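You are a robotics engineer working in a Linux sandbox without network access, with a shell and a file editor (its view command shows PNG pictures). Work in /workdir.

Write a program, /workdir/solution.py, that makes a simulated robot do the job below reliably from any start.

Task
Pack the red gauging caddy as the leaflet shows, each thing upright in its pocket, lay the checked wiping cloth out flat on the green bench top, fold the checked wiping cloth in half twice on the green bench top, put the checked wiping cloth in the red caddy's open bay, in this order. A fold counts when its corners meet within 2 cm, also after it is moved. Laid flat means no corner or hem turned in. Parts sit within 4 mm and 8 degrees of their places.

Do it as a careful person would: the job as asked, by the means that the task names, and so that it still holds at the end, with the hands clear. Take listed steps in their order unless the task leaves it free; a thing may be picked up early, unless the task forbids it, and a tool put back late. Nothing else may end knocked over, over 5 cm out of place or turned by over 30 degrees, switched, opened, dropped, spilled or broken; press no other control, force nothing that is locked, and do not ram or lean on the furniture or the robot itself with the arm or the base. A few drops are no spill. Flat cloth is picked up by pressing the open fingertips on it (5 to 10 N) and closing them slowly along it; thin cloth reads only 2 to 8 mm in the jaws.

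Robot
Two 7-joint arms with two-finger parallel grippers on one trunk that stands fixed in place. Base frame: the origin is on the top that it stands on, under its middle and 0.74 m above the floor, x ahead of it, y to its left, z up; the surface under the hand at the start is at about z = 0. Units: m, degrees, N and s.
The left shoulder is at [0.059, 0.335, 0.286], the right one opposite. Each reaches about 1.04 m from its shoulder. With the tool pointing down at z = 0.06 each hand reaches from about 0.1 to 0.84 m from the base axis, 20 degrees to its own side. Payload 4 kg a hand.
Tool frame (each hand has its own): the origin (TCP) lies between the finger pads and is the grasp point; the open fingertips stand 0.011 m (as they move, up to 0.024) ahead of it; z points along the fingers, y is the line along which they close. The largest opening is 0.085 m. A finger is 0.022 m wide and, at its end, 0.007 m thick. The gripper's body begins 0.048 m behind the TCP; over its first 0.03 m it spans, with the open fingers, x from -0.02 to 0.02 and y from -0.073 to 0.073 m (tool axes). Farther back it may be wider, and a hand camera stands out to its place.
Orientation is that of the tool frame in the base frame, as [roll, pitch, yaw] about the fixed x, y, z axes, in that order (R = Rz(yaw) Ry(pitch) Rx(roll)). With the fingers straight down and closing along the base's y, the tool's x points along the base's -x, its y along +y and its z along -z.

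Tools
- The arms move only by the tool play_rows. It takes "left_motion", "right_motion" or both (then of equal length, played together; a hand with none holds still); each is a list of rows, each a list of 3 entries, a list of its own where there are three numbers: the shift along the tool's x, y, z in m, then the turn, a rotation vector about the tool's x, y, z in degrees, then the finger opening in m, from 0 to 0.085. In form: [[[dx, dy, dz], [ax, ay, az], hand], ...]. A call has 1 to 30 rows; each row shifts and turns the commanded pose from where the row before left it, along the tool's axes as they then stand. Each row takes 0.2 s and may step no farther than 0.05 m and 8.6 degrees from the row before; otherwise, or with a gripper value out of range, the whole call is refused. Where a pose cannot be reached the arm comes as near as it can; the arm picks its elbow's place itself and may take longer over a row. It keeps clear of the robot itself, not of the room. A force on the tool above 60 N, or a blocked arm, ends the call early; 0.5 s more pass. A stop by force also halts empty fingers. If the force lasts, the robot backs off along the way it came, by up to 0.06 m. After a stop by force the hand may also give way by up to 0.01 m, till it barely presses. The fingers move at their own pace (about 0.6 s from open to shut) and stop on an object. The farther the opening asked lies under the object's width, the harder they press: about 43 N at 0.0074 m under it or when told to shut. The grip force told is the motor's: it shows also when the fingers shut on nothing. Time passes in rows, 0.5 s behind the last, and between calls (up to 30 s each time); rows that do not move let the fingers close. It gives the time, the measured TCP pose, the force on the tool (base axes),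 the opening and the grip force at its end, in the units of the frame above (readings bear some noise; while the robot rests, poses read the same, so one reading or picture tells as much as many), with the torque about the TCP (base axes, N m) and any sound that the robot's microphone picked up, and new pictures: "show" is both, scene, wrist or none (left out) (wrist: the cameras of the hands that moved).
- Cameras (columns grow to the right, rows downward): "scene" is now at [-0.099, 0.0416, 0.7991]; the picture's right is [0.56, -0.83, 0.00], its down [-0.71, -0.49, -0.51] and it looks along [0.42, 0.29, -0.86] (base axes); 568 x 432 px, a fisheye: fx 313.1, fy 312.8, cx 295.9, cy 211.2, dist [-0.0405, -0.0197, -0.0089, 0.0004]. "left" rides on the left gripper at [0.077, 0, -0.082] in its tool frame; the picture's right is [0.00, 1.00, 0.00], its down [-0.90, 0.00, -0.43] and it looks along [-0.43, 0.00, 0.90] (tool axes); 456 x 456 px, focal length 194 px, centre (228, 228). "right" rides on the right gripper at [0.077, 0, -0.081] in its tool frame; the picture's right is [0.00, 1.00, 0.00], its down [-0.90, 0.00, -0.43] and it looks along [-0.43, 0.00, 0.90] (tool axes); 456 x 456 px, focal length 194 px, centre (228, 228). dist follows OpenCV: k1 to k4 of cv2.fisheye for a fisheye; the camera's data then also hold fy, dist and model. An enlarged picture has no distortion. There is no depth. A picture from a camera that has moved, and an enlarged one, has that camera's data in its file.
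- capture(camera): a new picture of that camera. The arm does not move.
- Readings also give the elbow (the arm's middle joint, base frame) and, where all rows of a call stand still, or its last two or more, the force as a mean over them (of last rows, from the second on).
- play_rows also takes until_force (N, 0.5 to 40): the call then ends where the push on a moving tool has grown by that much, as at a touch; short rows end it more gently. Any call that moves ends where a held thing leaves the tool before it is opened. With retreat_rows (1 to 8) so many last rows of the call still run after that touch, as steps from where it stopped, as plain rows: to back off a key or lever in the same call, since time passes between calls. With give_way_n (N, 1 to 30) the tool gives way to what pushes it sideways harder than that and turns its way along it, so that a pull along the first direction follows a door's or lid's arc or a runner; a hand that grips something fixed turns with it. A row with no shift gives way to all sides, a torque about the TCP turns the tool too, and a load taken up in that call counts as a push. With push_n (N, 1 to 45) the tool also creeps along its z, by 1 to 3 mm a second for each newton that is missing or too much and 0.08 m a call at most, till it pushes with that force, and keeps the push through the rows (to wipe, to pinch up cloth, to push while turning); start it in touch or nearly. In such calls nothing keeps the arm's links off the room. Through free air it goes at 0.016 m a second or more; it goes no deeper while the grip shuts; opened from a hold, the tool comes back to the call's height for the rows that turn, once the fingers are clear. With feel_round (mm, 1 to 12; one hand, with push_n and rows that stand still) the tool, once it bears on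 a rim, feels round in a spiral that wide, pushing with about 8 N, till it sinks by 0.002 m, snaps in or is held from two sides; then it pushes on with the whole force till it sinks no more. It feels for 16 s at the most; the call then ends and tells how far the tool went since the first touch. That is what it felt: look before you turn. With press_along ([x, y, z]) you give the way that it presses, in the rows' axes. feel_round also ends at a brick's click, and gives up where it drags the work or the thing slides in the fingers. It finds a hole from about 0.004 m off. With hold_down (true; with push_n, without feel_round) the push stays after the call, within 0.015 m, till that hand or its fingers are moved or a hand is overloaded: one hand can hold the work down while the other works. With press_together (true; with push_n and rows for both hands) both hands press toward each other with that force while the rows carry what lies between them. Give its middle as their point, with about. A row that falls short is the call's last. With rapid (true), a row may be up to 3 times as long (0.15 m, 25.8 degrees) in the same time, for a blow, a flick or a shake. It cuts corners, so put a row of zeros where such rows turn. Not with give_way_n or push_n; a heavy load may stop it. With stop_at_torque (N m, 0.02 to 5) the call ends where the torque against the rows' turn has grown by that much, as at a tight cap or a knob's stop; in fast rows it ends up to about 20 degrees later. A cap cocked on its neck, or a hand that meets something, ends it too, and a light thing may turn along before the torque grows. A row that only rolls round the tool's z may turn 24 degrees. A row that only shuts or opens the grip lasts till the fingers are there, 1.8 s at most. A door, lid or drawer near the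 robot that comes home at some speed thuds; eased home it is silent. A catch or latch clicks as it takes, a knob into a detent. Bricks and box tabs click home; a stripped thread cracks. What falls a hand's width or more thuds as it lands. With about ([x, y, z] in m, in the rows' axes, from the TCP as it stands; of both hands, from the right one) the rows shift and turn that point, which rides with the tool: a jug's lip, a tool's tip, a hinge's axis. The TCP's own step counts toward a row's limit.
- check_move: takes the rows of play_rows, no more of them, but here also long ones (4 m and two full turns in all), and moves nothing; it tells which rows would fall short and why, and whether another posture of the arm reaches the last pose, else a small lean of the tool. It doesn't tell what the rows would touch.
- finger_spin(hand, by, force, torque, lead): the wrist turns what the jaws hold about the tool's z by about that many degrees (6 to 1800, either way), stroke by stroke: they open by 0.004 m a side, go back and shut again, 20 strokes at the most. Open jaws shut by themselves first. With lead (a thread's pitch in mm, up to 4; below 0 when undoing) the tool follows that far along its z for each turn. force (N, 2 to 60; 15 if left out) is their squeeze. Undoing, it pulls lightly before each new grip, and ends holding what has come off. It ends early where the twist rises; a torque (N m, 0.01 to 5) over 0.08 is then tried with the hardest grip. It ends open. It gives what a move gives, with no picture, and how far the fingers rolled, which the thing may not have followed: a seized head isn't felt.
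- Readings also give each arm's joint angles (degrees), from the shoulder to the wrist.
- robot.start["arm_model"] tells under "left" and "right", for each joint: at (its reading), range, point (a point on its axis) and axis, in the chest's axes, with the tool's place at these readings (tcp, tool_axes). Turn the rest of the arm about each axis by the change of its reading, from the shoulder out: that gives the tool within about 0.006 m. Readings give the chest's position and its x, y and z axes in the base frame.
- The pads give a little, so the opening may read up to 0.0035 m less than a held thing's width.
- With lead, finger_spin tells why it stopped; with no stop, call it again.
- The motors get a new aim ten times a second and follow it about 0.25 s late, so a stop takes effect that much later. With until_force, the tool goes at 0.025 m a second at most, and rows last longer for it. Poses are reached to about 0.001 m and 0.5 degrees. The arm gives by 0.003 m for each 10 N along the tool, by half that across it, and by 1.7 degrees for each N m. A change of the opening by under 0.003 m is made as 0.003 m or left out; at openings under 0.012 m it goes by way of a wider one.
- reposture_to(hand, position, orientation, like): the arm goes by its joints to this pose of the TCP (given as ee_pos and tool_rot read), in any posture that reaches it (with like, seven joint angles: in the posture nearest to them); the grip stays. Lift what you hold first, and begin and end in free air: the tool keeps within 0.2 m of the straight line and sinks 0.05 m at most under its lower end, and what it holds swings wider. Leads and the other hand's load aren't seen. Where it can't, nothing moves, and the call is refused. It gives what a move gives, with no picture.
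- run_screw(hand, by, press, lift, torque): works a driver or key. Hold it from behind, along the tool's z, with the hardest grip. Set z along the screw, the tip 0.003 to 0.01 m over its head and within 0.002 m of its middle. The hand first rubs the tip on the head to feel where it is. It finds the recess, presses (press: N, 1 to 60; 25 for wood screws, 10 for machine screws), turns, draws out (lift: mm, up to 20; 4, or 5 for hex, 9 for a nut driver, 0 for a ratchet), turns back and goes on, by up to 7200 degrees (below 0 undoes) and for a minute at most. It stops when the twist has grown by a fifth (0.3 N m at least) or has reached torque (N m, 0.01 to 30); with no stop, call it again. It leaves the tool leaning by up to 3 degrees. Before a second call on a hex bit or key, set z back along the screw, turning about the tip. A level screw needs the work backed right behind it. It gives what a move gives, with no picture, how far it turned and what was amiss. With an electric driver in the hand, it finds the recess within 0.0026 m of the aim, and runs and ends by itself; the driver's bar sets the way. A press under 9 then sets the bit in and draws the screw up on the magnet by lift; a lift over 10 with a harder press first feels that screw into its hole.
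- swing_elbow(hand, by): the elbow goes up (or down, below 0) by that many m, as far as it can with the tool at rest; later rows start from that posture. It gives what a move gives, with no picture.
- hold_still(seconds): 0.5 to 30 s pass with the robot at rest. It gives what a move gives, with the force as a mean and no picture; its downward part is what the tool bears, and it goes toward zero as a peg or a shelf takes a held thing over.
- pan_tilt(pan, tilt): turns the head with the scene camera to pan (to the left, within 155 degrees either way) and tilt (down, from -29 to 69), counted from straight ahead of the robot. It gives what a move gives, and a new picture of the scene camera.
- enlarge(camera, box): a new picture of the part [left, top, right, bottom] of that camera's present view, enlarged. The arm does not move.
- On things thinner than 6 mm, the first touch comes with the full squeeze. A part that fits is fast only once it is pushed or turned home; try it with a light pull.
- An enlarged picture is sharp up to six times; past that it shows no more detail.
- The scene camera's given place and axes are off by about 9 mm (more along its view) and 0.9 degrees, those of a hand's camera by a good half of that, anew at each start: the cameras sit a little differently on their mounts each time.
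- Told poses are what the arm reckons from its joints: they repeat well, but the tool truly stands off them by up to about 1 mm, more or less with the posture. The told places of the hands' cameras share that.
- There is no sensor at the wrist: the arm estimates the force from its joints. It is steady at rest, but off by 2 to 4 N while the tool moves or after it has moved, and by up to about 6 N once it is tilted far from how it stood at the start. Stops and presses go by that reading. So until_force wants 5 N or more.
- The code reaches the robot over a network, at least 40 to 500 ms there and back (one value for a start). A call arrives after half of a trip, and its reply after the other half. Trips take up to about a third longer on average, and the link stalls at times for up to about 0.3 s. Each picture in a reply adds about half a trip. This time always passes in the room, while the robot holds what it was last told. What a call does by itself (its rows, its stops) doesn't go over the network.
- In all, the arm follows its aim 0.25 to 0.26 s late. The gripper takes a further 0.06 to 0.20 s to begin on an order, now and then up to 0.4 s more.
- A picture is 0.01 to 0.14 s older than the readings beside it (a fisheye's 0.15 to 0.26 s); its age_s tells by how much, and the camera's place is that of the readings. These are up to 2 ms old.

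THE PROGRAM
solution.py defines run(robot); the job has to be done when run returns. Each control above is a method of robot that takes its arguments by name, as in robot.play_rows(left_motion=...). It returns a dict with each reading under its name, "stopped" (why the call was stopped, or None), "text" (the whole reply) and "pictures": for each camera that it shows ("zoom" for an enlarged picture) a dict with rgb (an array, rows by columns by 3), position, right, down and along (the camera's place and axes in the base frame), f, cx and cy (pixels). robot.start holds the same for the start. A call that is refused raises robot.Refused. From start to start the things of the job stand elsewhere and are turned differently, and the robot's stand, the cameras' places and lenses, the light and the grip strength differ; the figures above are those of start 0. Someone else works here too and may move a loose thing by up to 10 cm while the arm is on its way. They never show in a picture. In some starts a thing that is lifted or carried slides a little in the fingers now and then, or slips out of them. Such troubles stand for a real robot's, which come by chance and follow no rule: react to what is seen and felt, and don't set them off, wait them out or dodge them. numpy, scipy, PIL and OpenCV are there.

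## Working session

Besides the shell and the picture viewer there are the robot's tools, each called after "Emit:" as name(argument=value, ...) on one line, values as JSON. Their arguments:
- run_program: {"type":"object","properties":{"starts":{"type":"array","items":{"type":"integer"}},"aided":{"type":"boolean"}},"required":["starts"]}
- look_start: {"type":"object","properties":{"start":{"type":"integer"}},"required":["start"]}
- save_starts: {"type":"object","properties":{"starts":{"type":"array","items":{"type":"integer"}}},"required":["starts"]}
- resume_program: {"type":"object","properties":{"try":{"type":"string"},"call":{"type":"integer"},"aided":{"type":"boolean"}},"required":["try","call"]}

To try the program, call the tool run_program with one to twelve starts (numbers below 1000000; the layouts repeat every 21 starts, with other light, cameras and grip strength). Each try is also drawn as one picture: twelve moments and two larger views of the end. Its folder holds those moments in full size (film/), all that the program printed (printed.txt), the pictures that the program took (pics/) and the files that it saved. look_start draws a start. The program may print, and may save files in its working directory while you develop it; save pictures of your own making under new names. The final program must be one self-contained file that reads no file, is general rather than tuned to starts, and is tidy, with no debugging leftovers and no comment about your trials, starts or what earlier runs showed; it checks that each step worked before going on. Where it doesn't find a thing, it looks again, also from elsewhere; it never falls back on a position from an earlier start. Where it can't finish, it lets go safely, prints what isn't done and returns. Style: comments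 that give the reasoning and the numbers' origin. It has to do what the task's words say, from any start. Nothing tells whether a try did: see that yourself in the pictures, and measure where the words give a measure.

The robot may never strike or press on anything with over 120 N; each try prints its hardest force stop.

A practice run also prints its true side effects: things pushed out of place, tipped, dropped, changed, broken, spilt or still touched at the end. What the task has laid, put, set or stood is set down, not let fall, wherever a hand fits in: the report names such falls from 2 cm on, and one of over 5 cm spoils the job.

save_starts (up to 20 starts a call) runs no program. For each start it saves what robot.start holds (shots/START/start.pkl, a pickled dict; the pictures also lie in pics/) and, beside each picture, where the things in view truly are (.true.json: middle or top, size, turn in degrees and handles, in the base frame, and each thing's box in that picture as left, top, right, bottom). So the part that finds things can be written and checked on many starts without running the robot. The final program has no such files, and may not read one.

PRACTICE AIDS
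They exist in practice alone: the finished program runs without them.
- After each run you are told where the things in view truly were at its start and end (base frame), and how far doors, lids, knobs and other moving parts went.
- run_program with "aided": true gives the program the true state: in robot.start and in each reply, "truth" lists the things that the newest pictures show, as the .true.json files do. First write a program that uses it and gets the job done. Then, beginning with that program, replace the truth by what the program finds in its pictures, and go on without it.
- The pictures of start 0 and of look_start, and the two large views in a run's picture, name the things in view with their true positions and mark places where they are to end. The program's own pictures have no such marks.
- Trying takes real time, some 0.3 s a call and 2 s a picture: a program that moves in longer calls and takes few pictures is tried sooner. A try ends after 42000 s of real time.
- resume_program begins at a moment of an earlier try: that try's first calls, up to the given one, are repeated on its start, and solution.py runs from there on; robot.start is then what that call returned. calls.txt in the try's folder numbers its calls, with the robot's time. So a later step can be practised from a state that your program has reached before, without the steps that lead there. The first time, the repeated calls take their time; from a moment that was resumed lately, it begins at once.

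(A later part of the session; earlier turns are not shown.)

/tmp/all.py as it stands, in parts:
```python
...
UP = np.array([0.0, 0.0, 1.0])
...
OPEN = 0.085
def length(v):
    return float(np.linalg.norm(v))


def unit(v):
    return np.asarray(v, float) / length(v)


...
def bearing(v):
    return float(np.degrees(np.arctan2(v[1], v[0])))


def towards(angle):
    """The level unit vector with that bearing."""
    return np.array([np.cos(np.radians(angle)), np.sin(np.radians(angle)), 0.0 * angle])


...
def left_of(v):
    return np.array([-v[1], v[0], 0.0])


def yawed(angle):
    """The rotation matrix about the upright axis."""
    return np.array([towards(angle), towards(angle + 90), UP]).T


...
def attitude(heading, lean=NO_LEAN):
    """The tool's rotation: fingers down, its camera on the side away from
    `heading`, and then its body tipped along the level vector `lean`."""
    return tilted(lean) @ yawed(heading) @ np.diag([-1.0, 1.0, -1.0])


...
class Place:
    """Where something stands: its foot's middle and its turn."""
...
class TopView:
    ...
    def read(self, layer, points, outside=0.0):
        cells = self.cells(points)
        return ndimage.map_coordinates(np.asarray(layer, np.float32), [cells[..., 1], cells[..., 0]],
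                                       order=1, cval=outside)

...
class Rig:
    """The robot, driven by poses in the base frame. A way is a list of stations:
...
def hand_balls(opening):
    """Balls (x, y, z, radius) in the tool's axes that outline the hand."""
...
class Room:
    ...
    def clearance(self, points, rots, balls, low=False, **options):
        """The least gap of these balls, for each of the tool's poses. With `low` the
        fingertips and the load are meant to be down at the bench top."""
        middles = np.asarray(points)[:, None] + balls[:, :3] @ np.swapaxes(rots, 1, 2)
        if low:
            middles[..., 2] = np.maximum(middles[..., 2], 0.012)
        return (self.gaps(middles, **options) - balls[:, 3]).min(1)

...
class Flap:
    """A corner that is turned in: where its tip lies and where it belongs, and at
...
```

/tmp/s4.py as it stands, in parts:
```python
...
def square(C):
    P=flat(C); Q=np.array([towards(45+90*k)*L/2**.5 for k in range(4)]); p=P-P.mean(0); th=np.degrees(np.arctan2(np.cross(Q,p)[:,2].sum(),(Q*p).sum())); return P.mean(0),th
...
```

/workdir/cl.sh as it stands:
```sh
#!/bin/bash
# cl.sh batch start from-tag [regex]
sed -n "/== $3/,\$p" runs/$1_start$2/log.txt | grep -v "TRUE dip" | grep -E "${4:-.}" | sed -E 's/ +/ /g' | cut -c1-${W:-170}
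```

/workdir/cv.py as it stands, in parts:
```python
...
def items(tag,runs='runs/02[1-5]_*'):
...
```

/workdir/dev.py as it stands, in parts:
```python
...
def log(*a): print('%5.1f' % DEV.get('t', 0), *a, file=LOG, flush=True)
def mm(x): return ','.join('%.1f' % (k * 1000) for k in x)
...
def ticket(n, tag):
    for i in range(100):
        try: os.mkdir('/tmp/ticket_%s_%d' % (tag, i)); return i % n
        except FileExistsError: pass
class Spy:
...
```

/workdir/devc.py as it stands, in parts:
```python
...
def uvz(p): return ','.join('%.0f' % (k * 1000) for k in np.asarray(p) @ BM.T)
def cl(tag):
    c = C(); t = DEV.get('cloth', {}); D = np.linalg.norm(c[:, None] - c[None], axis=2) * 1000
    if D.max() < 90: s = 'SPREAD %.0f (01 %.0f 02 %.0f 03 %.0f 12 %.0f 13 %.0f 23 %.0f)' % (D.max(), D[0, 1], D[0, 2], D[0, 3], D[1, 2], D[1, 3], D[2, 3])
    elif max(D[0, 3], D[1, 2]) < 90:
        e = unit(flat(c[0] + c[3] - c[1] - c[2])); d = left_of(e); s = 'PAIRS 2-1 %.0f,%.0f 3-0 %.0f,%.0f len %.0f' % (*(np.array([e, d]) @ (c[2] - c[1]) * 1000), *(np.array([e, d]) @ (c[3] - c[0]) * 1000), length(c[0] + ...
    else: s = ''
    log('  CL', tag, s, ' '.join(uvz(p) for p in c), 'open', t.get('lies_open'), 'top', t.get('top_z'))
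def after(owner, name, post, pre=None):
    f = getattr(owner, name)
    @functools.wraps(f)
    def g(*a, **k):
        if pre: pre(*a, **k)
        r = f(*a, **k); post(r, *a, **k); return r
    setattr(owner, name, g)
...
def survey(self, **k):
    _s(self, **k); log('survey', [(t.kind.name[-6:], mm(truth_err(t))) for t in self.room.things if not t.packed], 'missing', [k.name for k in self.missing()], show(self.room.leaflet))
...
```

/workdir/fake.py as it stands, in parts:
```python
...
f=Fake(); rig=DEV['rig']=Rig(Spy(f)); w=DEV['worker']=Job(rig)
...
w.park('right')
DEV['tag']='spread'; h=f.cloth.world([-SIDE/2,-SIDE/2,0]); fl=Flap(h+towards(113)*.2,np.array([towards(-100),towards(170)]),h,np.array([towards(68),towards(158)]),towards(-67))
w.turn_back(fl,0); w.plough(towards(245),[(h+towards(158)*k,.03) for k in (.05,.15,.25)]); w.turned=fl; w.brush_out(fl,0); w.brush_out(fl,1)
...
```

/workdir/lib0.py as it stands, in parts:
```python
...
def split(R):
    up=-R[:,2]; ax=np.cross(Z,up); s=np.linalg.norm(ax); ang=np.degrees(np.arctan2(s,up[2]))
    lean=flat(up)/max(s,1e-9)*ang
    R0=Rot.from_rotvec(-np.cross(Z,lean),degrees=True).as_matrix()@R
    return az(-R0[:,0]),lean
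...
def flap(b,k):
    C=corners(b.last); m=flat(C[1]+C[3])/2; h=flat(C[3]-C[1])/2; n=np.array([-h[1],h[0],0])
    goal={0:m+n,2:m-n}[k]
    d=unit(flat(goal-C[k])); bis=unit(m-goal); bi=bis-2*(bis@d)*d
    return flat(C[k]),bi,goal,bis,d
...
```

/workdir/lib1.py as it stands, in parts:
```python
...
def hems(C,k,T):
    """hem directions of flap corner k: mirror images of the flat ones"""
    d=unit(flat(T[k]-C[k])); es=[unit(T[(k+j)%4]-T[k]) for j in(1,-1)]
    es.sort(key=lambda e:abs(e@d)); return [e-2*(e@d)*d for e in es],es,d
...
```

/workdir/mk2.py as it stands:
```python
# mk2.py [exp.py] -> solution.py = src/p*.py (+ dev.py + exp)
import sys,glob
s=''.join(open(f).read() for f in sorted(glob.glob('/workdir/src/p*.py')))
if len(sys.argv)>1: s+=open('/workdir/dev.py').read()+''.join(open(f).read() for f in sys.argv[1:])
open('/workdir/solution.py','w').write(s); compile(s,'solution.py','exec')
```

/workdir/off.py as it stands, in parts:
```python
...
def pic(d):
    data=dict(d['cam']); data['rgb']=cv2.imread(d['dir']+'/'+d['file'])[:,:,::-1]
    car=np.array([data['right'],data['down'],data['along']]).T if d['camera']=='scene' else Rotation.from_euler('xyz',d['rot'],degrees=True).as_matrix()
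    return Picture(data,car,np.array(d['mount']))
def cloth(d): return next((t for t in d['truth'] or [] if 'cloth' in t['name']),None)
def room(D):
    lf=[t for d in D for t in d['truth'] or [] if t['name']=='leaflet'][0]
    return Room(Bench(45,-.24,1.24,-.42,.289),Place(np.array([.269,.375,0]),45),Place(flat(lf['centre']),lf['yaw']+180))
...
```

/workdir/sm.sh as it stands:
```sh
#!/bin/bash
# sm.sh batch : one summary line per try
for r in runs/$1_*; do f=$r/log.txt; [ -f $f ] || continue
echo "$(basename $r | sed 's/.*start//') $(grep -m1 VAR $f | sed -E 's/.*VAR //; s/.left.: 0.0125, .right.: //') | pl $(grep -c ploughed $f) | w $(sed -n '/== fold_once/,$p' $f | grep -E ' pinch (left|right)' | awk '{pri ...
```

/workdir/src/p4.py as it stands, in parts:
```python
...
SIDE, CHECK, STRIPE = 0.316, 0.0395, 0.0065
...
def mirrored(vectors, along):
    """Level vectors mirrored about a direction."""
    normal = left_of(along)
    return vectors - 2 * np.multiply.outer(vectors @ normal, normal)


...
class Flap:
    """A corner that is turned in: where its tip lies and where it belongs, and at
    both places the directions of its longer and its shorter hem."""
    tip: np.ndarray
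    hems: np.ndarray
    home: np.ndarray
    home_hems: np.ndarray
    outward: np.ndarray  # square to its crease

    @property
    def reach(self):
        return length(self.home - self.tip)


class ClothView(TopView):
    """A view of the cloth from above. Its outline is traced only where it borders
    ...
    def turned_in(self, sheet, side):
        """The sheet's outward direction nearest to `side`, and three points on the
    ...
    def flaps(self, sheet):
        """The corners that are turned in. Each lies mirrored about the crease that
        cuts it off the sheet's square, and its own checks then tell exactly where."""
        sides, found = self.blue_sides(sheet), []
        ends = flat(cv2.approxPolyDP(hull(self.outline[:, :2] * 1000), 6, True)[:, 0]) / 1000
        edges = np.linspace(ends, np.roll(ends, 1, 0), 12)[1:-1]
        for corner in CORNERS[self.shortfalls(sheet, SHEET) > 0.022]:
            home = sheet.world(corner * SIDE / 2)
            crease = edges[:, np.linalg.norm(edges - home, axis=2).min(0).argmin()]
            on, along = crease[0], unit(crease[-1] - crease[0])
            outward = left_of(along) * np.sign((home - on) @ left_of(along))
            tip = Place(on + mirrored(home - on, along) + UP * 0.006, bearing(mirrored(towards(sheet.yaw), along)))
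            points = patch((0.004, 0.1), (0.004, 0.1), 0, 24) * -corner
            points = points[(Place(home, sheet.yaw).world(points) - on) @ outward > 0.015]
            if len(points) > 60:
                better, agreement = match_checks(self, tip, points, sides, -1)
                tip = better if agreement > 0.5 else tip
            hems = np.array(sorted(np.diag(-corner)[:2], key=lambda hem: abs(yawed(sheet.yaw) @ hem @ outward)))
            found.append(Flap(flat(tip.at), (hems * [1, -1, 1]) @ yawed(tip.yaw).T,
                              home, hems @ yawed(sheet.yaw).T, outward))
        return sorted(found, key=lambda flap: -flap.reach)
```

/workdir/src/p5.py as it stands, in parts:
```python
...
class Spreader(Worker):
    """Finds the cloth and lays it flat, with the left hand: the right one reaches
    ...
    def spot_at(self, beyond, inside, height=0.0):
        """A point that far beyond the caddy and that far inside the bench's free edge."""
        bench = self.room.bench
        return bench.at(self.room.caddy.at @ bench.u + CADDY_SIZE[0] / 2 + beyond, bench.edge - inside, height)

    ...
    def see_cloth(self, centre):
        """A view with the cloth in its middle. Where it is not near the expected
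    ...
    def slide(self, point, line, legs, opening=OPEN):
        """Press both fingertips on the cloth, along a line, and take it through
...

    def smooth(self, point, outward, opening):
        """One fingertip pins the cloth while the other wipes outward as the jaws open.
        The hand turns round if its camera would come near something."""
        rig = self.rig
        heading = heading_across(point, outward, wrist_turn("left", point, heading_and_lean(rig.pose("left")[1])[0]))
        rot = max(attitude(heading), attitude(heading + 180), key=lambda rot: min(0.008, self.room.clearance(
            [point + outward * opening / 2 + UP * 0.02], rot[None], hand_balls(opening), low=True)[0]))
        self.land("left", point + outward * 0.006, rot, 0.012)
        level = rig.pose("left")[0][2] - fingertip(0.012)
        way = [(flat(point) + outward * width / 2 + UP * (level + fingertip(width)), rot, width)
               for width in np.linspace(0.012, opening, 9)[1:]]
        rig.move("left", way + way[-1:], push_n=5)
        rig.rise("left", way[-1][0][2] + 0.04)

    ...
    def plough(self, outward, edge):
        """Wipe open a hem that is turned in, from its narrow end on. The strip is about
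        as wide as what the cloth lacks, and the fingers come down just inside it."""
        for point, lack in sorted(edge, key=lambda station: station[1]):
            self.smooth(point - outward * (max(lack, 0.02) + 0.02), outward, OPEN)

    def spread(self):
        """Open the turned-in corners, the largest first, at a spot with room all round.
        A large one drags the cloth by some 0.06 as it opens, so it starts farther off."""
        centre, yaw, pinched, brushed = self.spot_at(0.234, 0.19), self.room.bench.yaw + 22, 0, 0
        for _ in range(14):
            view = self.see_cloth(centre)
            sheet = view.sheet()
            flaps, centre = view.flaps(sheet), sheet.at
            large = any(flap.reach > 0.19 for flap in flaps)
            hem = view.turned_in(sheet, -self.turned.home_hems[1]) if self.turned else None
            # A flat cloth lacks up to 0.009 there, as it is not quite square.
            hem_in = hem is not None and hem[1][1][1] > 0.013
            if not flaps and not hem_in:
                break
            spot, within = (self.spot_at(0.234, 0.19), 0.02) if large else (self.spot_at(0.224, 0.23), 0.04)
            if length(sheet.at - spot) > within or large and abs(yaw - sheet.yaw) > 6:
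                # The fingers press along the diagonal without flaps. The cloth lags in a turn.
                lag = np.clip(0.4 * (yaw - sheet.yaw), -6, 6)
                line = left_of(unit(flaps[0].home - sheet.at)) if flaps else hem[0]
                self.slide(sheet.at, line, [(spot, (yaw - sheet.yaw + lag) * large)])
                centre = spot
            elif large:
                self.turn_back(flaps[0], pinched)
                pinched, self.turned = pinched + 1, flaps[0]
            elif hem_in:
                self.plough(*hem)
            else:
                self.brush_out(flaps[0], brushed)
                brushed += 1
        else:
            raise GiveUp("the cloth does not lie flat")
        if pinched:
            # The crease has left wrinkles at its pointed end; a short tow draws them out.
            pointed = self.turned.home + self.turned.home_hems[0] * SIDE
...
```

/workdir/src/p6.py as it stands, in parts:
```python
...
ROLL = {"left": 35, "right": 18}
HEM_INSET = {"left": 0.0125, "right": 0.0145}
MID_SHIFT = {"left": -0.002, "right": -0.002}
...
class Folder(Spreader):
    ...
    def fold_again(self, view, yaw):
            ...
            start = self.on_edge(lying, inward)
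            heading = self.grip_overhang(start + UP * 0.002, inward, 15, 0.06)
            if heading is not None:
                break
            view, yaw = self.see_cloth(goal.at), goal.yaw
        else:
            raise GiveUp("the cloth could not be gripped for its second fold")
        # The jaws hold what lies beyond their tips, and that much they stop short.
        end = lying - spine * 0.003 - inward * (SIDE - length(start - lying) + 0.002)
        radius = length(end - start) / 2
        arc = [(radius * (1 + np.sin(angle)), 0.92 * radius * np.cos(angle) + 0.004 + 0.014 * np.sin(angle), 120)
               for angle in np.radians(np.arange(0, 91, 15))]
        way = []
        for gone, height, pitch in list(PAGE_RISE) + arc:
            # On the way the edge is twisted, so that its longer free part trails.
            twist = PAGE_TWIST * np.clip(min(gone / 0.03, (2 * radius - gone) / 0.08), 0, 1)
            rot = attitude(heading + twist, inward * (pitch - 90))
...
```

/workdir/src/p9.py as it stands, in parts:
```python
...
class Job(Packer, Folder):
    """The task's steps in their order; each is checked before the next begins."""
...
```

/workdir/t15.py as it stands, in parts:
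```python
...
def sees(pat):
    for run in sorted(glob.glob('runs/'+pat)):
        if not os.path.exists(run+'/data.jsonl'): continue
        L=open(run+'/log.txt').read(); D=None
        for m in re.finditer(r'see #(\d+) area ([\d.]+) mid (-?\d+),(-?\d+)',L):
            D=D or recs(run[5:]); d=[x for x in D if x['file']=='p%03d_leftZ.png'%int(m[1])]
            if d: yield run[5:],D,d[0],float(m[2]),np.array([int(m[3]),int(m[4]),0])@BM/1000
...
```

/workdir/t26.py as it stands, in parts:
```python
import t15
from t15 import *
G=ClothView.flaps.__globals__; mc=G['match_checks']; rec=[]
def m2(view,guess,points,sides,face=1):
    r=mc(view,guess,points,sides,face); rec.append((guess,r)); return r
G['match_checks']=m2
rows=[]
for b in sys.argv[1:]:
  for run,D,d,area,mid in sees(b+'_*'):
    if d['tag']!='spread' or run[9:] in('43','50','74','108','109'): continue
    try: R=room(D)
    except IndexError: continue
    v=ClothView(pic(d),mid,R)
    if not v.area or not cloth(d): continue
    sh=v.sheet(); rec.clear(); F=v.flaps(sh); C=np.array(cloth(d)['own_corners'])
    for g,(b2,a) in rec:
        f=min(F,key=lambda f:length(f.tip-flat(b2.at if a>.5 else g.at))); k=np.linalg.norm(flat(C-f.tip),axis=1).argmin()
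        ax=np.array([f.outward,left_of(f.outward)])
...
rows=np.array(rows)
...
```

```bash
cd /workdir && cat > t27.py <<'E'
import re,glob,numpy as np,sys
np.set_printoptions(precision=0,suppress=True,linewidth=200)
def cs(l): return np.array([[int(k) for k in m] for m in re.findall(r'(-?\d+),(-?\d+),(-?\d+)',l)[-4:]])
rows=[]
for run in sorted(sum((glob.glob('runs/%s_*'%b) for b in sys.argv[1:]),[])):
    try: L=open(run+'/log.txt').read()
    except: continue
    if 'CL turned' not in L: continue
    L=L[L.index('== spread'):]; L=L[:L.index('\n',L.index('CL turned'))].split('\n'); S=[cs(l) for l in L if 'CL seen' in l]; T=cs(L[-1])
    rows.append((S[-1][1][2],run[9:].replace('start',''),' '.join('%s>z%d'%((b[1]-a[1])[:2],b[1][2]) for a,b in zip(S,S[1:])),'d13 %.0f d12 %.0f'%(np.linalg.norm(S[-1][1]-S[-1][3]),np.linalg.norm(S[-1][1]-S[-1][2])),'OK' if T[1][2]<2 else 'STRIP'))
for r in sorted(rows): print(*r)
E
python t27.py 028 029 030 035
```

```text
8 100 [-24 -23]>z8 d13 433 d12 304 OK
8 101 [-8 21]>z8 d13 431 d12 303 OK
8 102 [-38  36]>z8 d13 431 d12 303 OK
8 104 [-5 20]>z8 d13 431 d12 304 OK
8 105 [-36  16]>z8 d13 432 d12 305 OK
8 107 [19 56]>z8 d13 434 d12 307 OK
8 109 [ 9 68]>z8 d13 432 d12 305 STRIP
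8 112 [-37  22]>z8 d13 432 d12 305 OK
8 113 [-5 78]>z8 d13 433 d12 305 OK
8 114 [-5 53]>z8 d13 431 d12 303 OK
8 70 [-38  24]>z8 d13 430 d12 303 OK
8 71 [-7 86]>z8 d13 432 d12 305 OK
8 72 [-6 59]>z8 d13 430 d12 304 OK
8 76 [-45 -21]>z8 d13 432 d12 305 OK
8 77 [-26  21]>z8 d13 432 d12 306 OK
8 78 [-28  62]>z8 d13 431 d12 304 OK
8 80 [-5 24]>z8 d13 430 d12 303 OK
8 81 [-38  34]>z8 d13 430 d12 303 OK
8 82 [-4 51]>z8 d13 432 d12 305 OK
8 83 [-4 24]>z8 d13 431 d12 305 OK
8 84 [-35  17]>z8 d13 430 d12 304 OK
8 86 [19 56]>z8 d13 434 d12 307 OK
8 88 [10 69]>z8 d13 434 d12 306 OK
8 91 [-37  24]>z8 d13 431 d12 303 OK
8 92 [-2 76]>z8 d13 431 d12 305 OK
8 93 [-6 53]>z8 d13 430 d12 302 OK
8 95 [-42  39]>z8 d13 431 d12 304 OK
8 97 [-42 -23]>z8 d13 432 d12 305 OK
8 98 [-22  15]>z8 d13 431 d12 305 OK
8 99 [-28  57]>z8 d13 431 d12 303 OK
9 103 [-1 48]>z9 d13 434 d12 308 OK
9 106 [-2 25]>z9 d13 435 d12 308 OK
9 110 [17 66]>z9 d13 433 d12 307 OK
9 73 [-47  12]>z9 d13 433 d12 306 OK
9 79 [-20 -22]>z9 d13 433 d12 306 OK
9 85 [-1 27]>z9 d13 433 d12 306 STRIP
9 89 [20 70]>z9 d13 434 d12 307 OK
9 96 [-49 -30]>z9 d13 433 d12 306 OK
10 75 [-51 -25]>z10 d13 434 d12 306 STRIP
11 111 [-14 -35]>z11 d13 433 d12 306 OK
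11 69 [-13 -31]>z11 d13 435 d12 307 OK
13 108 [  8 -26]>z13 d13 435 d12 308 STRIP
13 90 [-12 -29]>z13 d13 434 d12 307 STRIP
```

```bash
cd /workdir && cat > t28.py <<'E'
# corner stack in packet axes: a = along long hems, outward (away from 2nd spine), b = outward from 1st spine
import re,glob,numpy as np,sys,itertools
np.set_printoptions(precision=1,suppress=True,linewidth=200)
def cs(l): return np.array([[int(k) for k in m] for m in re.findall(r'(-?\d+),(-?\d+),(-?\d+)',l)[-4:]],float)
S={'F2':[],'edge':[],'bay':[]}
for run in sorted(sum((glob.glob('runs/%s_*'%b) for b in sys.argv[1:]),[])):
    try: L=open(run+'/log.txt').read()
    except: continue
    if 'CL END' not in L: continue
    ls=[l for l in L.split('\n') if 'CL seen SPREAD' in l or 'CL END' in l]
    if len(ls)<3: continue
    for tag,l,ax in (('F2',ls[0],[[0,-1],[1,0]]),('edge',ls[-2],[[1,0],[0,1]]),('bay',ls[-1],[[1,0],[0,-1]])):
        c=cs(l); c-=c.mean(0); c[:,:2]=c[:,:2]@np.array(ax).T
        if np.ptp(c,axis=0).max()<25: S[tag].append(c)
for t,c in S.items():
    c=np.array(c); print(t,len(c)); 
    for k in range(4): print('  ',k,c[:,k].mean(0),'sd',c[:,k].std(0))
    D=np.linalg.norm(c[:,:,None]-c[:,None],axis=3); print('  pairs',{'%d%d'%p:'%.1f+-%.1f'%(D[:,p[0],p[1]].mean(),D[:,p[0],p[1]].std()) for p in itertools.combinations(range(4),2)},'max',np.sort(D.max((1,2))).round())
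E
python t28.py 029 030 035; W=200 ./cl.sh 035 107 fold_again 'CL'
```

```text
F2 26
   0 [-0.5 -3.3  3.8] sd [2.2 2.9 2.9]
   1 [-6.1 -0.8 -3.1] sd [1.6 1.6 1. ]
   2 [ 1.9  4.9 -0.8] sd [1.8 1.6 1.3]
   3 [ 4.8 -0.8  0.1] sd [1.8 1.8 0.9]
  pairs {'01': '10.8+-3.9', '02': '10.8+-5.0', '03': '8.1+-4.3', '12': '10.3+-1.0', '13': '11.8+-2.9', '23': '7.2+-2.9'} max [ 8. 10. 10. 10. 10. 11. 11. 11. 12. 12. 12. 12. 13. 13. 13. 14. 14. 14. 15. 15. 16. 16. 17. 17. 22. 27.]
edge 27
   0 [-1.2 -2.1  4.8] sd [2.3 3.5 3.4]
   1 [-5.8 -1.7 -3.6] sd [1.7 2.7 1.4]
   2 [ 2.5  4.2 -1.7] sd [1.9 2.6 1.9]
   3 [ 4.5 -0.4  0.6] sd [1.7 1.9 1. ]
  pairs {'01': '11.7+-4.5', '02': '11.8+-5.5', '03': '8.7+-4.4', '12': '10.9+-3.1', '13': '12.0+-2.9', '23': '7.0+-2.8'} max [10. 10. 10. 11. 11. 12. 12. 12. 12. 12. 13. 13. 13. 14. 14. 14. 15. 15. 15. 15. 16. 16. 16. 16. 25. 26. 28.]
bay 25
   0 [-2.4  0.7 -2.8] sd [2.  2.5 0.8]
   1 [-4.7 -6.3  3.7] sd [1.9 1.9 0.7]
   2 [2.5 3.5 0.3] sd [1.9 1.7 1.5]
   3 [ 4.6  2.1 -1.1] sd [1.8 1.9 0.7]
  pairs {'01': '11.0+-2.4', '02': '8.1+-3.0', '03': '8.1+-1.6', '12': '13.1+-1.8', '13': '14.0+-2.7', '23': '5.0+-2.7'} max [11. 11. 13. 13. 13. 14. 14. 14. 14. 14. 15. 15. 15. 15. 15. 15. 16. 16. 16. 17. 17. 18. 18. 18. 20.]
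209.5 CL seen PAIRS 2-1 -4,-6 3-0 -1,-8 len 311 804,308,-5 809,-1,1 815,-5,14 812,307,3 open 0.52 top 0.017
219.3 CL gripped PAIRS 2-1 -4,-6 3-0 -2,-8 len 311 804,309,4 809,-1,1 815,-5,14 812,307,6 open 0.52 top 0.017
234.7 CL seen SPREAD 16 (01 10 02 8 03 10 12 9 13 16 23 9) 808,-10,7 809,-1,1 815,-8,3 813,-17,3 open 0.26 top 0.028
249.2 CL seen SPREAD 16 (01 10 02 8 03 10 12 10 13 16 23 7) 787,301,7 780,301,0 788,307,2 794,306,4 open 0.27 top 0.028
258.2 CL gripped SPREAD 16 (01 12 02 11 03 11 12 10 13 16 23 7) 787,301,10 779,301,1 787,308,2 794,306,3 open 0.27 top 0.028
278.4 CL END SPREAD 20 (01 11 02 5 03 11 12 14 13 20 23 7) 530,69,5 525,76,12 532,66,8 540,64,7 open 0.25 top 0.034
```

```bash
cd /workdir && ./sm.sh 029 | cut -c1-150; ./sm.sh 030 | cut -c1-190
```

```text
79 2 | pl 0 | w l4.7 r2.5 | M1 -6,-5 -2,-8 | 11 13 17 | stowed (np.float32(1.002991), np.float32(0.034416292)) 
80 2 | pl 0 | w l2.5 r2.5 | M1 -8,-5 -4,-7 | 27 27 16 | stowed (np.float32(0.96498734), np.float32(0.0)) 
81 0 | pl 0 | w l3.2 r2.5 | M1 -7,-3 -6,-10 | 12 13 16 29 | stowed (np.float32(1.0152274), np.float32(0.0)) 
82 3 | pl 0 | w l3.6 r2.3 | M1 -8,-6 -7,-8 | 12 11 11 14 | stowed (np.float32(0.9932651), np.float32(0.17570183)) 
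83 3 | pl 0 | w l3.7 r2.5 | M1 -6,-7 -7,-1 | 14 15 16 | stowed (np.float32(0.94209033), np.float32(6.616208e-06)) 
84 1 | pl 0 | w l3.7 r2.5 | M1 -8,-2 -5,-13 | 22 26 15 | GIVEUP the dip tape is not in its pocket stowed (np.float32(0.95848167), np.float32(0.0058367
85 0 | pl 0 | w l2.3 r3.6 | M1 -20,-28 -0,-9 | 43 44 43 47 | GIVEUP the dip tape is not in its pocket stowed (np.float32(0.95219177), np.float32(0.094
86 1 | pl 0 | w l4.0 r2.4 | M1 1,-29 2,-12 | 30 28 28 | stowed (np.float32(0.8573615), np.float32(0.20321257)) 
91 2 | pl 0 | w l3.2 r2.2 | M1 -5,-5 -2,-8 | 16 16 18 | stowed (np.float32(0.9435422), np.float32(0.029102987)) 
92 0 | pl 0 | w l3.6 r2.3 | M1 -7,-5 -6,-6 | 12 13 15 | stowed (np.float32(0.92823863), np.float32(0.004245769)) 
95 1 | pl 0 | w l4.0 r2.3 | M1 -6,-3 -4,3 | 9 10 10 | stowed (np.float32(0.96465737), np.float32(0.016170593)) 
100 9 | pl 0 | w l2.2 r3.3 | M1 -5,-7 -3,-8 | | GIVEUP the cloth's fold is not neat 
101 2 | pl 0 | w l3.2 r2.8 | M1 -9,-3 -4,-14 | 15 15 14 |  stowed (np.float32(0.99409956), np.float32(0.08710551)) 
102 8 | pl 0 | w l3.2 r3.2 | M1 -5,-7 -2,-5 | 10 11 14 | stowed (np.float32(0.93560845), np.float32(0.09314758)) 
88 4 | pl 0 | w l2.6 r2.6 | M1 -7,-6 -4,-1 | 14 14 12 | stowed (np.float32(0.96096325), np.float32(0.019168215)) 
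89 3 | pl 0 | w l2.3 r2.0 | M1 -5,-26 -1,-5 | 26 25 | stowed (np.float32(0.8535544), np.float32(0.15052365)) 
90 0 | pl 0 | w l3.6 r0.0 r0.0 | M1  | | GIVEUP the cloth does not lie flat 
93 11 | pl 0 | w l2.5 r2.5 | M1 -4,-6 -11,-4 | | GIVEUP the cloth's fold is not neat 
94 5 | pl 0 | w | M1  | | GIVEUP the fallen fuel paste tub cannot be reached GIVEUP the cloth is out of the left hand's reach 
96 10 | pl 0 | w l3.6 r2.9 | M1 -7,-2 -3,-5 | 15 15 16 | ror: 'NoneType' object is not subscriptable stowed (np.float32(0.9456364), np.float32(0.11858591)) 
97 7 | pl 0 | w l3.6 r1.9 | M1 -6,-4 -2,-6 | 12 12 14 | stowed (np.float32(0.93972796), np.float32(0.023503039)) 
98 6 | pl 0 | w l2.5 r2.5 | M1 -5,-6 -2,-5 | 10 9 13 | stowed (np.float32(0.95645523), np.float32(0.10361454)) 
99 1 | pl 0 | w l2.3 r2.3 | M1 -5,-3 -2,-2 | 11 11 10 | stowed (np.float32(0.94460225), np.float32(0.0)) 
```

```bash
cd /workdir && for s in 80 84 81; do echo $s; W=200 ./cl.sh 029 $s fold_again 'CL|slide|overhang'; done; grep -n "VAR\|BRUSH\|ROLL" runs/029_start80/solution.py | tail -12
```

```text
80
390.4 slide 783,66,0 [('760,107,0', 82), ('735,157,0', 82)]
392.6 CL seen PAIRS 2-1 -7,-4 3-0 6,-7 len 309 798,311,-23 820,10,1 825,4,2 804,317,-9 open 0.52 top 0.017
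401.9 overhang 760,291,2 w 2.9 True F [-1.5 -0.1 0.3] tip 760,291,3
401.9 CL gripped PAIRS 2-1 -7,-4 3-0 22,-24 len 301 782,294,1 820,10,1 825,4,2 804,319,11 open 0.52 top 0.017
416.3 CL seen SPREAD 27 (01 22 02 27 03 25 12 10 13 11 23 8) 814,19,21 822,16,1 829,8,1 822,4,3 open 0.27 top 0.029
427.3 slide 742,83,0 [('710,182,0', 89), ('710,232,0', 89)]
431.0 CL seen SPREAD 27 (01 24 02 27 03 23 12 8 13 11 23 7) 776,305,18 780,309,-5 786,314,-6 790,312,0 open 0.28 top 0.03
439.9 overhang 728,292,4 w 4.0 True F [-2.2 -0.8 0. ] tip 728,292,4
439.9 CL gripped SPREAD 27 (01 22 02 27 03 23 12 9 13 9 23 6) 776,304,21 779,310,0 786,316,-1 788,313,3 open 0.27 top 0.03
459.6 CL END SPREAD 16 (01 11 02 10 03 10 12 12 13 16 23 7) 527,67,5 525,76,12 533,66,13 536,65,7 open 0.27 top 0.035
84
574.7 slide 787,76,0 [('760,106,0', 81), ('735,156,0', 81)]
577.4 CL seen PAIRS 2-1 -8,-3 3-0 5,-12 len 309 791,312,-23 818,11,1 822,3,11 803,317,-5 open 0.52 top 0.017
588.7 overhang 758,290,2 w 2.8 True F [2.3 1.2 3.4] tip 758,291,3
588.7 CL gripped PAIRS 2-1 -8,-3 3-0 4,-10 len 306 791,310,-2 818,11,1 822,3,11 800,315,22 open 0.52 top 0.022
605.2 CL seen SPREAD 22 (01 22 02 22 03 18 12 12 13 12 23 5) 808,7,20 818,11,1 822,0,4 817,-1,6 open 0.27 top 0.036
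618.7 slide 741,78,0 [('710,181,0', 91), ('710,231,0', 91)]
622.2 CL seen SPREAD 26 (01 26 02 26 03 21 12 12 13 13 23 6) 779,298,20 777,308,-4 788,311,-1 788,307,3 open 0.28 top 0.03
633.0 overhang 727,291,4 w 4.0 True F [2.3 1.1 2.5] tip 728,292,5
633.0 CL gripped SPREAD 25 (01 25 02 22 03 18 12 13 13 13 23 5) 781,296,22 776,308,1 787,312,8 786,307,9 open 0.27 top 0.03
654.4 CL END SPREAD 15 (01 8 02 10 03 7 12 15 13 12 23 3) 528,73,5 523,73,11 535,65,8 532,67,7 open 0.27 top 0.035
81
442.7 slide 785,78,0 [('760,107,0', 81), ('735,157,0', 81)]
445.0 CL seen PAIRS 2-1 -7,-4 3-0 3,-11 len 310 793,313,-21 822,10,1 826,3,12 804,316,-6 open 0.52 top 0.017
454.8 overhang 760,291,2 w 2.5 True F [3. 1.1 4.1] tip 761,290,3
454.8 CL gripped PAIRS 2-1 -7,-4 3-0 -3,-9 len 313 794,319,0 822,10,1 826,3,12 803,317,8 open 0.52 top 0.017
470.1 CL seen SPREAD 12 (01 11 02 9 03 5 12 11 13 12 23 5) 819,3,9 822,10,1 826,-0,4 821,-1,6 open 0.28 top 0.035
481.9 slide 744,75,0 [('710,181,0', 92), ('710,231,0', 92)]
485.1 CL seen SPREAD 13 (01 13 02 11 03 10 12 12 13 11 23 2) 776,315,7 774,308,-3 784,313,-1 783,313,0 open 0.28 top 0.026
493.9 slide 712,224,0 [('710,231,0', -12)]
497.1 CL seen SPREAD 16 (01 15 02 16 03 13 12 12 13 11 23 3) 786,318,0 786,303,-3 797,306,-1 795,309,-2 open 0.27 top 0.026
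506.8 overhang 727,291,4 w 4.0 True F [3.9 1.5 2.9] tip 726,292,4
506.8 CL gripped SPREAD 20 (01 20 02 20 03 18 12 10 13 10 23 3) 786,319,14 786,304,0 796,307,2 795,310,2 open 0.28 top 0.026
528.8 CL END SPREAD 29 (01 29 02 28 03 13 12 11 13 21 23 16) 535,55,5 537,84,10 547,80,7 544,64,7 open 0.28 top 0.034
1677:ROLL = {"left": 35, "right": 18}
1771:                    rot = tilted(towards(heading + 90) * ROLL[hand] * sum(rolled)) @ rot
2076:    log('VAR', v % 4)
```

```bash
cd /workdir && python - <<'E'
s=open('src/p4.py').read()
s=s.replace('''    outward: np.ndarray  # square to its crease
''','''    outward: np.ndarray  # square to its crease
    large: bool          # whether it takes in most of a hem and is too wide to wipe open
''')
s=s.replace('''            tip = Place(on + mirrored(home - on, along) + UP * 0.006, bearing(mirrored(towards(sheet.yaw), along)))
''','''            hems = np.array(sorted(np.diag(-corner)[:2], key=lambda hem: abs(yawed(sheet.yaw) @ hem @ outward)))
            depth = (home - on) @ outward
            large = depth > max(0.075, 0.75 * SIDE * abs(yawed(sheet.yaw) @ hems[0] @ outward))
            # A small flap bulges, which keeps its tip 0.012 nearer to the crease.
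            tip = Place(home - outward * (2 * depth - 0.012 * (not large)) + UP * 0.006,
                        bearing(mirrored(towards(sheet.yaw), along)))
''')
s=s.replace('''            hems = np.array(sorted(np.diag(-corner)[:2], key=lambda hem: abs(yawed(sheet.yaw) @ hem @ outward)))
            found.append(''','''            found.append(''')
s=s.replace("home, hems @ yawed(sheet.yaw).T, outward))","home, hems @ yawed(sheet.yaw).T, outward, large))")
s=s.replace("return sorted(found, key=lambda flap: -flap.reach)","return sorted(found, key=lambda flap: (not flap.large, -flap.reach))")
open('src/p4.py','w').write(s)

s=open('src/p5.py').read()
s=s.replace('''    def smooth(self, point, outward, opening):
        """One fingertip pins the cloth while the other wipes outward as the jaws open.
        The hand turns round if its camera would come near something."""''','''    def smooth(self, point, outward, opening, lean=0.0):
        """One fingertip pins the cloth while the other wipes outward as the jaws open;
        a lean puts the load on the first. The hand turns round if its camera needs room."""''')
s=s.replace('''        rot = max(attitude(heading), attitude(heading + 180), key=lambda rot: min(0.008, self.room.clearance(
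            [point + outward * opening / 2 + UP * 0.02], rot[None], hand_balls(opening), low=True)[0]))''','''        rots = np.array([attitude(heading + turn, -outward * lean) for turn in (0, 180)])
        gaps = self.room.clearance([point + outward * opening / 2 + UP * 0.02] * 2, rots, hand_balls(opening), low=True)
        rot = rots[np.minimum(gaps, 0.008).argmax()]''')
s=s.replace("outward, OPEN)\n\n    def spread","outward, OPEN, lean=2.5)\n\n    def spread")
a=s.index("        for _ in range(14):"); b=s.index("            elif large:")
s=s[:a]+'''        for attempt in range(14):
            view = self.see_cloth(centre)
            sheet = view.sheet()
            flaps, centre = view.flaps(sheet), sheet.at
            large = any(flap.large for flap in flaps)
            outward, edge = view.turned_in(sheet, -self.turned.home_hems[1]) if self.turned else (None, [])
            # In its middle a flat cloth lacks up to 0.009, as it is not quite square.
            hem_in = any(lack > 0.013 for _, lack in edge[1:2])
            if not flaps and not hem_in:
                break
            spot = self.spot_at(0.234, 0.19) if large else self.spot_at(0.224, 0.23)
            # The fingers press along the diagonal without flaps.
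            line = left_of(unit(flaps[0].home - sheet.at)) if flaps else outward
            if large and (attempt == 0 or length(sheet.at - spot) > 0.02 or abs(yaw - sheet.yaw) > 6):
                # The cloth lags in a turn. It ends with the crease's pointed end ahead,
                # which lays that corner low; a curled one would keep the hem turned in.
                turn = yaw - sheet.yaw + np.clip(0.4 * (yaw - sheet.yaw), -6, 6)
                ahead = yawed(yaw - sheet.yaw) @ flaps[0].home_hems[0]
                self.slide(sheet.at, line, [(spot - ahead * 0.04, turn), (spot, turn)])
                centre = spot
            elif length(sheet.at - spot) > 0.04:
                self.slide(sheet.at, line, [(spot, 0)])
                centre = spot
'''+s[b:]
s=s.replace("self.plough(*hem)","self.plough(outward, edge)")
open('src/p5.py','w').write(s)

s=open('src/p6.py').read()
s=s.replace('"right": 0.0145}','"right": 0.021}').replace("(SIDE - length(start - lying) + 0.002)","(SIDE - length(start - lying) + 0.004)")
open('src/p6.py','w').write(s)
E
sed -n '/def flaps/,$p' src/p4.py; python t26.py 028 029 030 035
cat > t29.py <<'E'
from t15 import *
import collections; n=collections.Counter()
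for b in sys.argv[1:]:
  for run,D,d,area,mid in sees(b+'_*'):
    if d['tag']!='spread' or run[9:] in('43','50','74'): continue
    try: R=room(D)
    except IndexError: continue
    v=ClothView(pic(d),mid,R)
    if v.area and cloth(d): n[(cloth(d)['lies_open']<.74,tuple(bool(f.large) for f in v.flaps(v.sheet())))]+=1
print(n)
E
python t29.py 028 029 030 035
```

```text
    def flaps(self, sheet):
        """The corners that are turned in. Each lies mirrored about the crease that
        cuts it off the sheet's square, and its own checks then tell exactly where."""
        sides, found = self.blue_sides(sheet), []
        ends = flat(cv2.approxPolyDP(hull(self.outline[:, :2] * 1000), 6, True)[:, 0]) / 1000
        edges = np.linspace(ends, np.roll(ends, 1, 0), 12)[1:-1]
        for corner in CORNERS[self.shortfalls(sheet, SHEET) > 0.022]:
            home = sheet.world(corner * SIDE / 2)
            crease = edges[:, np.linalg.norm(edges - home, axis=2).min(0).argmin()]
            on, along = crease[0], unit(crease[-1] - crease[0])
            outward = left_of(along) * np.sign((home - on) @ left_of(along))
            hems = np.array(sorted(np.diag(-corner)[:2], key=lambda hem: abs(yawed(sheet.yaw) @ hem @ outward)))
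            depth = (home - on) @ outward
            large = depth > max(0.075, 0.75 * SIDE * abs(yawed(sheet.yaw) @ hems[0] @ outward))
            # A small flap bulges, which keeps its tip 0.012 nearer to the crease.
            tip = Place(home - outward * (2 * depth - 0.012 * (not large)) + UP * 0.006,
                        bearing(mirrored(towards(sheet.yaw), along)))
            points = patch((0.004, 0.1), (0.004, 0.1), 0, 24) * -corner
            points = points[(Place(home, sheet.yaw).world(points) - on) @ outward > 0.015]
            if len(points) > 60:
                better, agreement = match_checks(self, tip, points, sides, -1)
                tip = better if agreement > 0.5 else tip
            found.append(Flap(flat(tip.at), (hems * [1, -1, 1]) @ yawed(tip.yaw).T,
                              home, hems @ yawed(sheet.yaw).T, outward, large))
        return sorted(found, key=lambda flap: (not flap.large, -flap.reach))
corner 2 before 82
[[ -0.   3.  -2.  -3.  73. 211.]
 [  1.   6.  -0.  -2.  74. 213.]
 [  3.   8.   0.  -1.  77. 213.]
 [  5.   8.   1.  -0.  78. 214.]
 [  6.  10.   2.  -0.  79. 215.]
 [  9.  13.   2.   1.  80. 218.]
 [ 10.  18.   4.   1.  81. 220.]]
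corner 0 before 83
[[-12.   9.  -6.  -4.  50. 161.]
 [ -9.  12.  -6.   0.  65. 168.]
 [ -8.  16.  -5.   1.  67. 171.]
 [ -7.  17.  -4.   2.  68. 172.]
 [ -5.  19.  -3.   3.  69. 172.]
 [ -3.  21.  -3.   4.  70. 175.]
 [  0.  21.   2.   5.  72. 175.]]
corner 0 after turn 41
[[ -9.  -7.  -6.   0.  65. 161.]
 [ -9.  -7.  -6.   0.  67. 163.]
 [ -7.  -5.  -5.   1.  68. 169.]
 [ -5.  -3.  -4.   2.  69. 170.]
 [ -3.   0.  -4.   3.  70. 171.]
 [  5.  25.  -3.   3.  71. 172.]
 [  7.  26.  -3.   4.  73. 172.]]
Counter({(False, ()): 93, (True, (True, False)): 87, (False, (False,)): 41, (False, (False, False)): 15, (True, (True, False, False)): 1, (True, (True,)): 1, (True, (False, False)): 1, (True, (False, False, False)): 1, (False, (False, False, False)): 1})
```

```bash
cd /workdir && sed -i 's/    if v.area and cloth(d): n\[/    if v.area and cloth(d) and run[9:] not in ("108","109"): n[/' t29.py && python t29.py 028 029 030 035 && cat > x3.py <<'E'
import dataclasses
def run(robot):
    v = ticket(12, 'x36')
    log('VAR', v, ['even', 'wedge', 'whole', 'whole'][v % 4])
    tb, sl = Spreader.turn_back, Spreader.slide
    if v % 4 < 2:
        Spreader.turn_back = lambda s, f, a: tb(s, dataclasses.replace(f, home=f.home + f.home_hems[1] * (.055 if v % 4 == 0 else .03)), a)
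    if v % 4 == 1:
        def slide(s, p, line, legs, *a):
            if len(legs) == 2 and not DEV.get('slid'): DEV['slid'] = 1; legs = [(legs[1][0] + (legs[1][0] - legs[0][0]) * .8, legs[0][1]), legs[1]]
            return sl(s, p, line, legs, *a)
        Spreader.slide = slide
    after(Spreader, 'plough', lambda r, s, o, e: cl('ploughed ' + mm([x for _, x in e])))
    after(Spreader, 'smooth', lambda r, s, p, *a, **k: cl('smoothed ' + uvz(p)))
    rig = DEV['rig'] = Rig(Spy(robot)); w = DEV['worker'] = Job(rig)
    if v % 4 < 2: w.pack = lambda: w.survey(first=True)
    for part in (w.do, w.finish):
        try: part()
        except GiveUp as e: log('GIVEUP', e)
        except Exception: log(traceback.format_exc())
    log('TODO', w.to_do, 'real', time.time() - T0)
E
python mk2.py devc.py x3.py && sed -i 's/towards(-67))/towards(-67),True)/' fake.py && python fake.py 2>&1 | cut -c1-150 | grep -v "CL\|sheet\|rect\|fills" | tail -5
```

```text
Counter({(False, ()): 83, (True, (True, False)): 82, (False, (False,)): 39, (False, (False, False)): 8, (True, (True, False, False)): 1})
176.2   slide 732,71,0 [('710,181,0', 90), ('710,231,0', 90)]
179.3 see #105 area 0.23 mid 711,218,0 edge 289.7 byaw 45.0 edge err 0.7
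187.5   overhang 734,291,4 w 2.5 True F [0. 0. 0.] tip 734,291,4
207.2 stowed False
```

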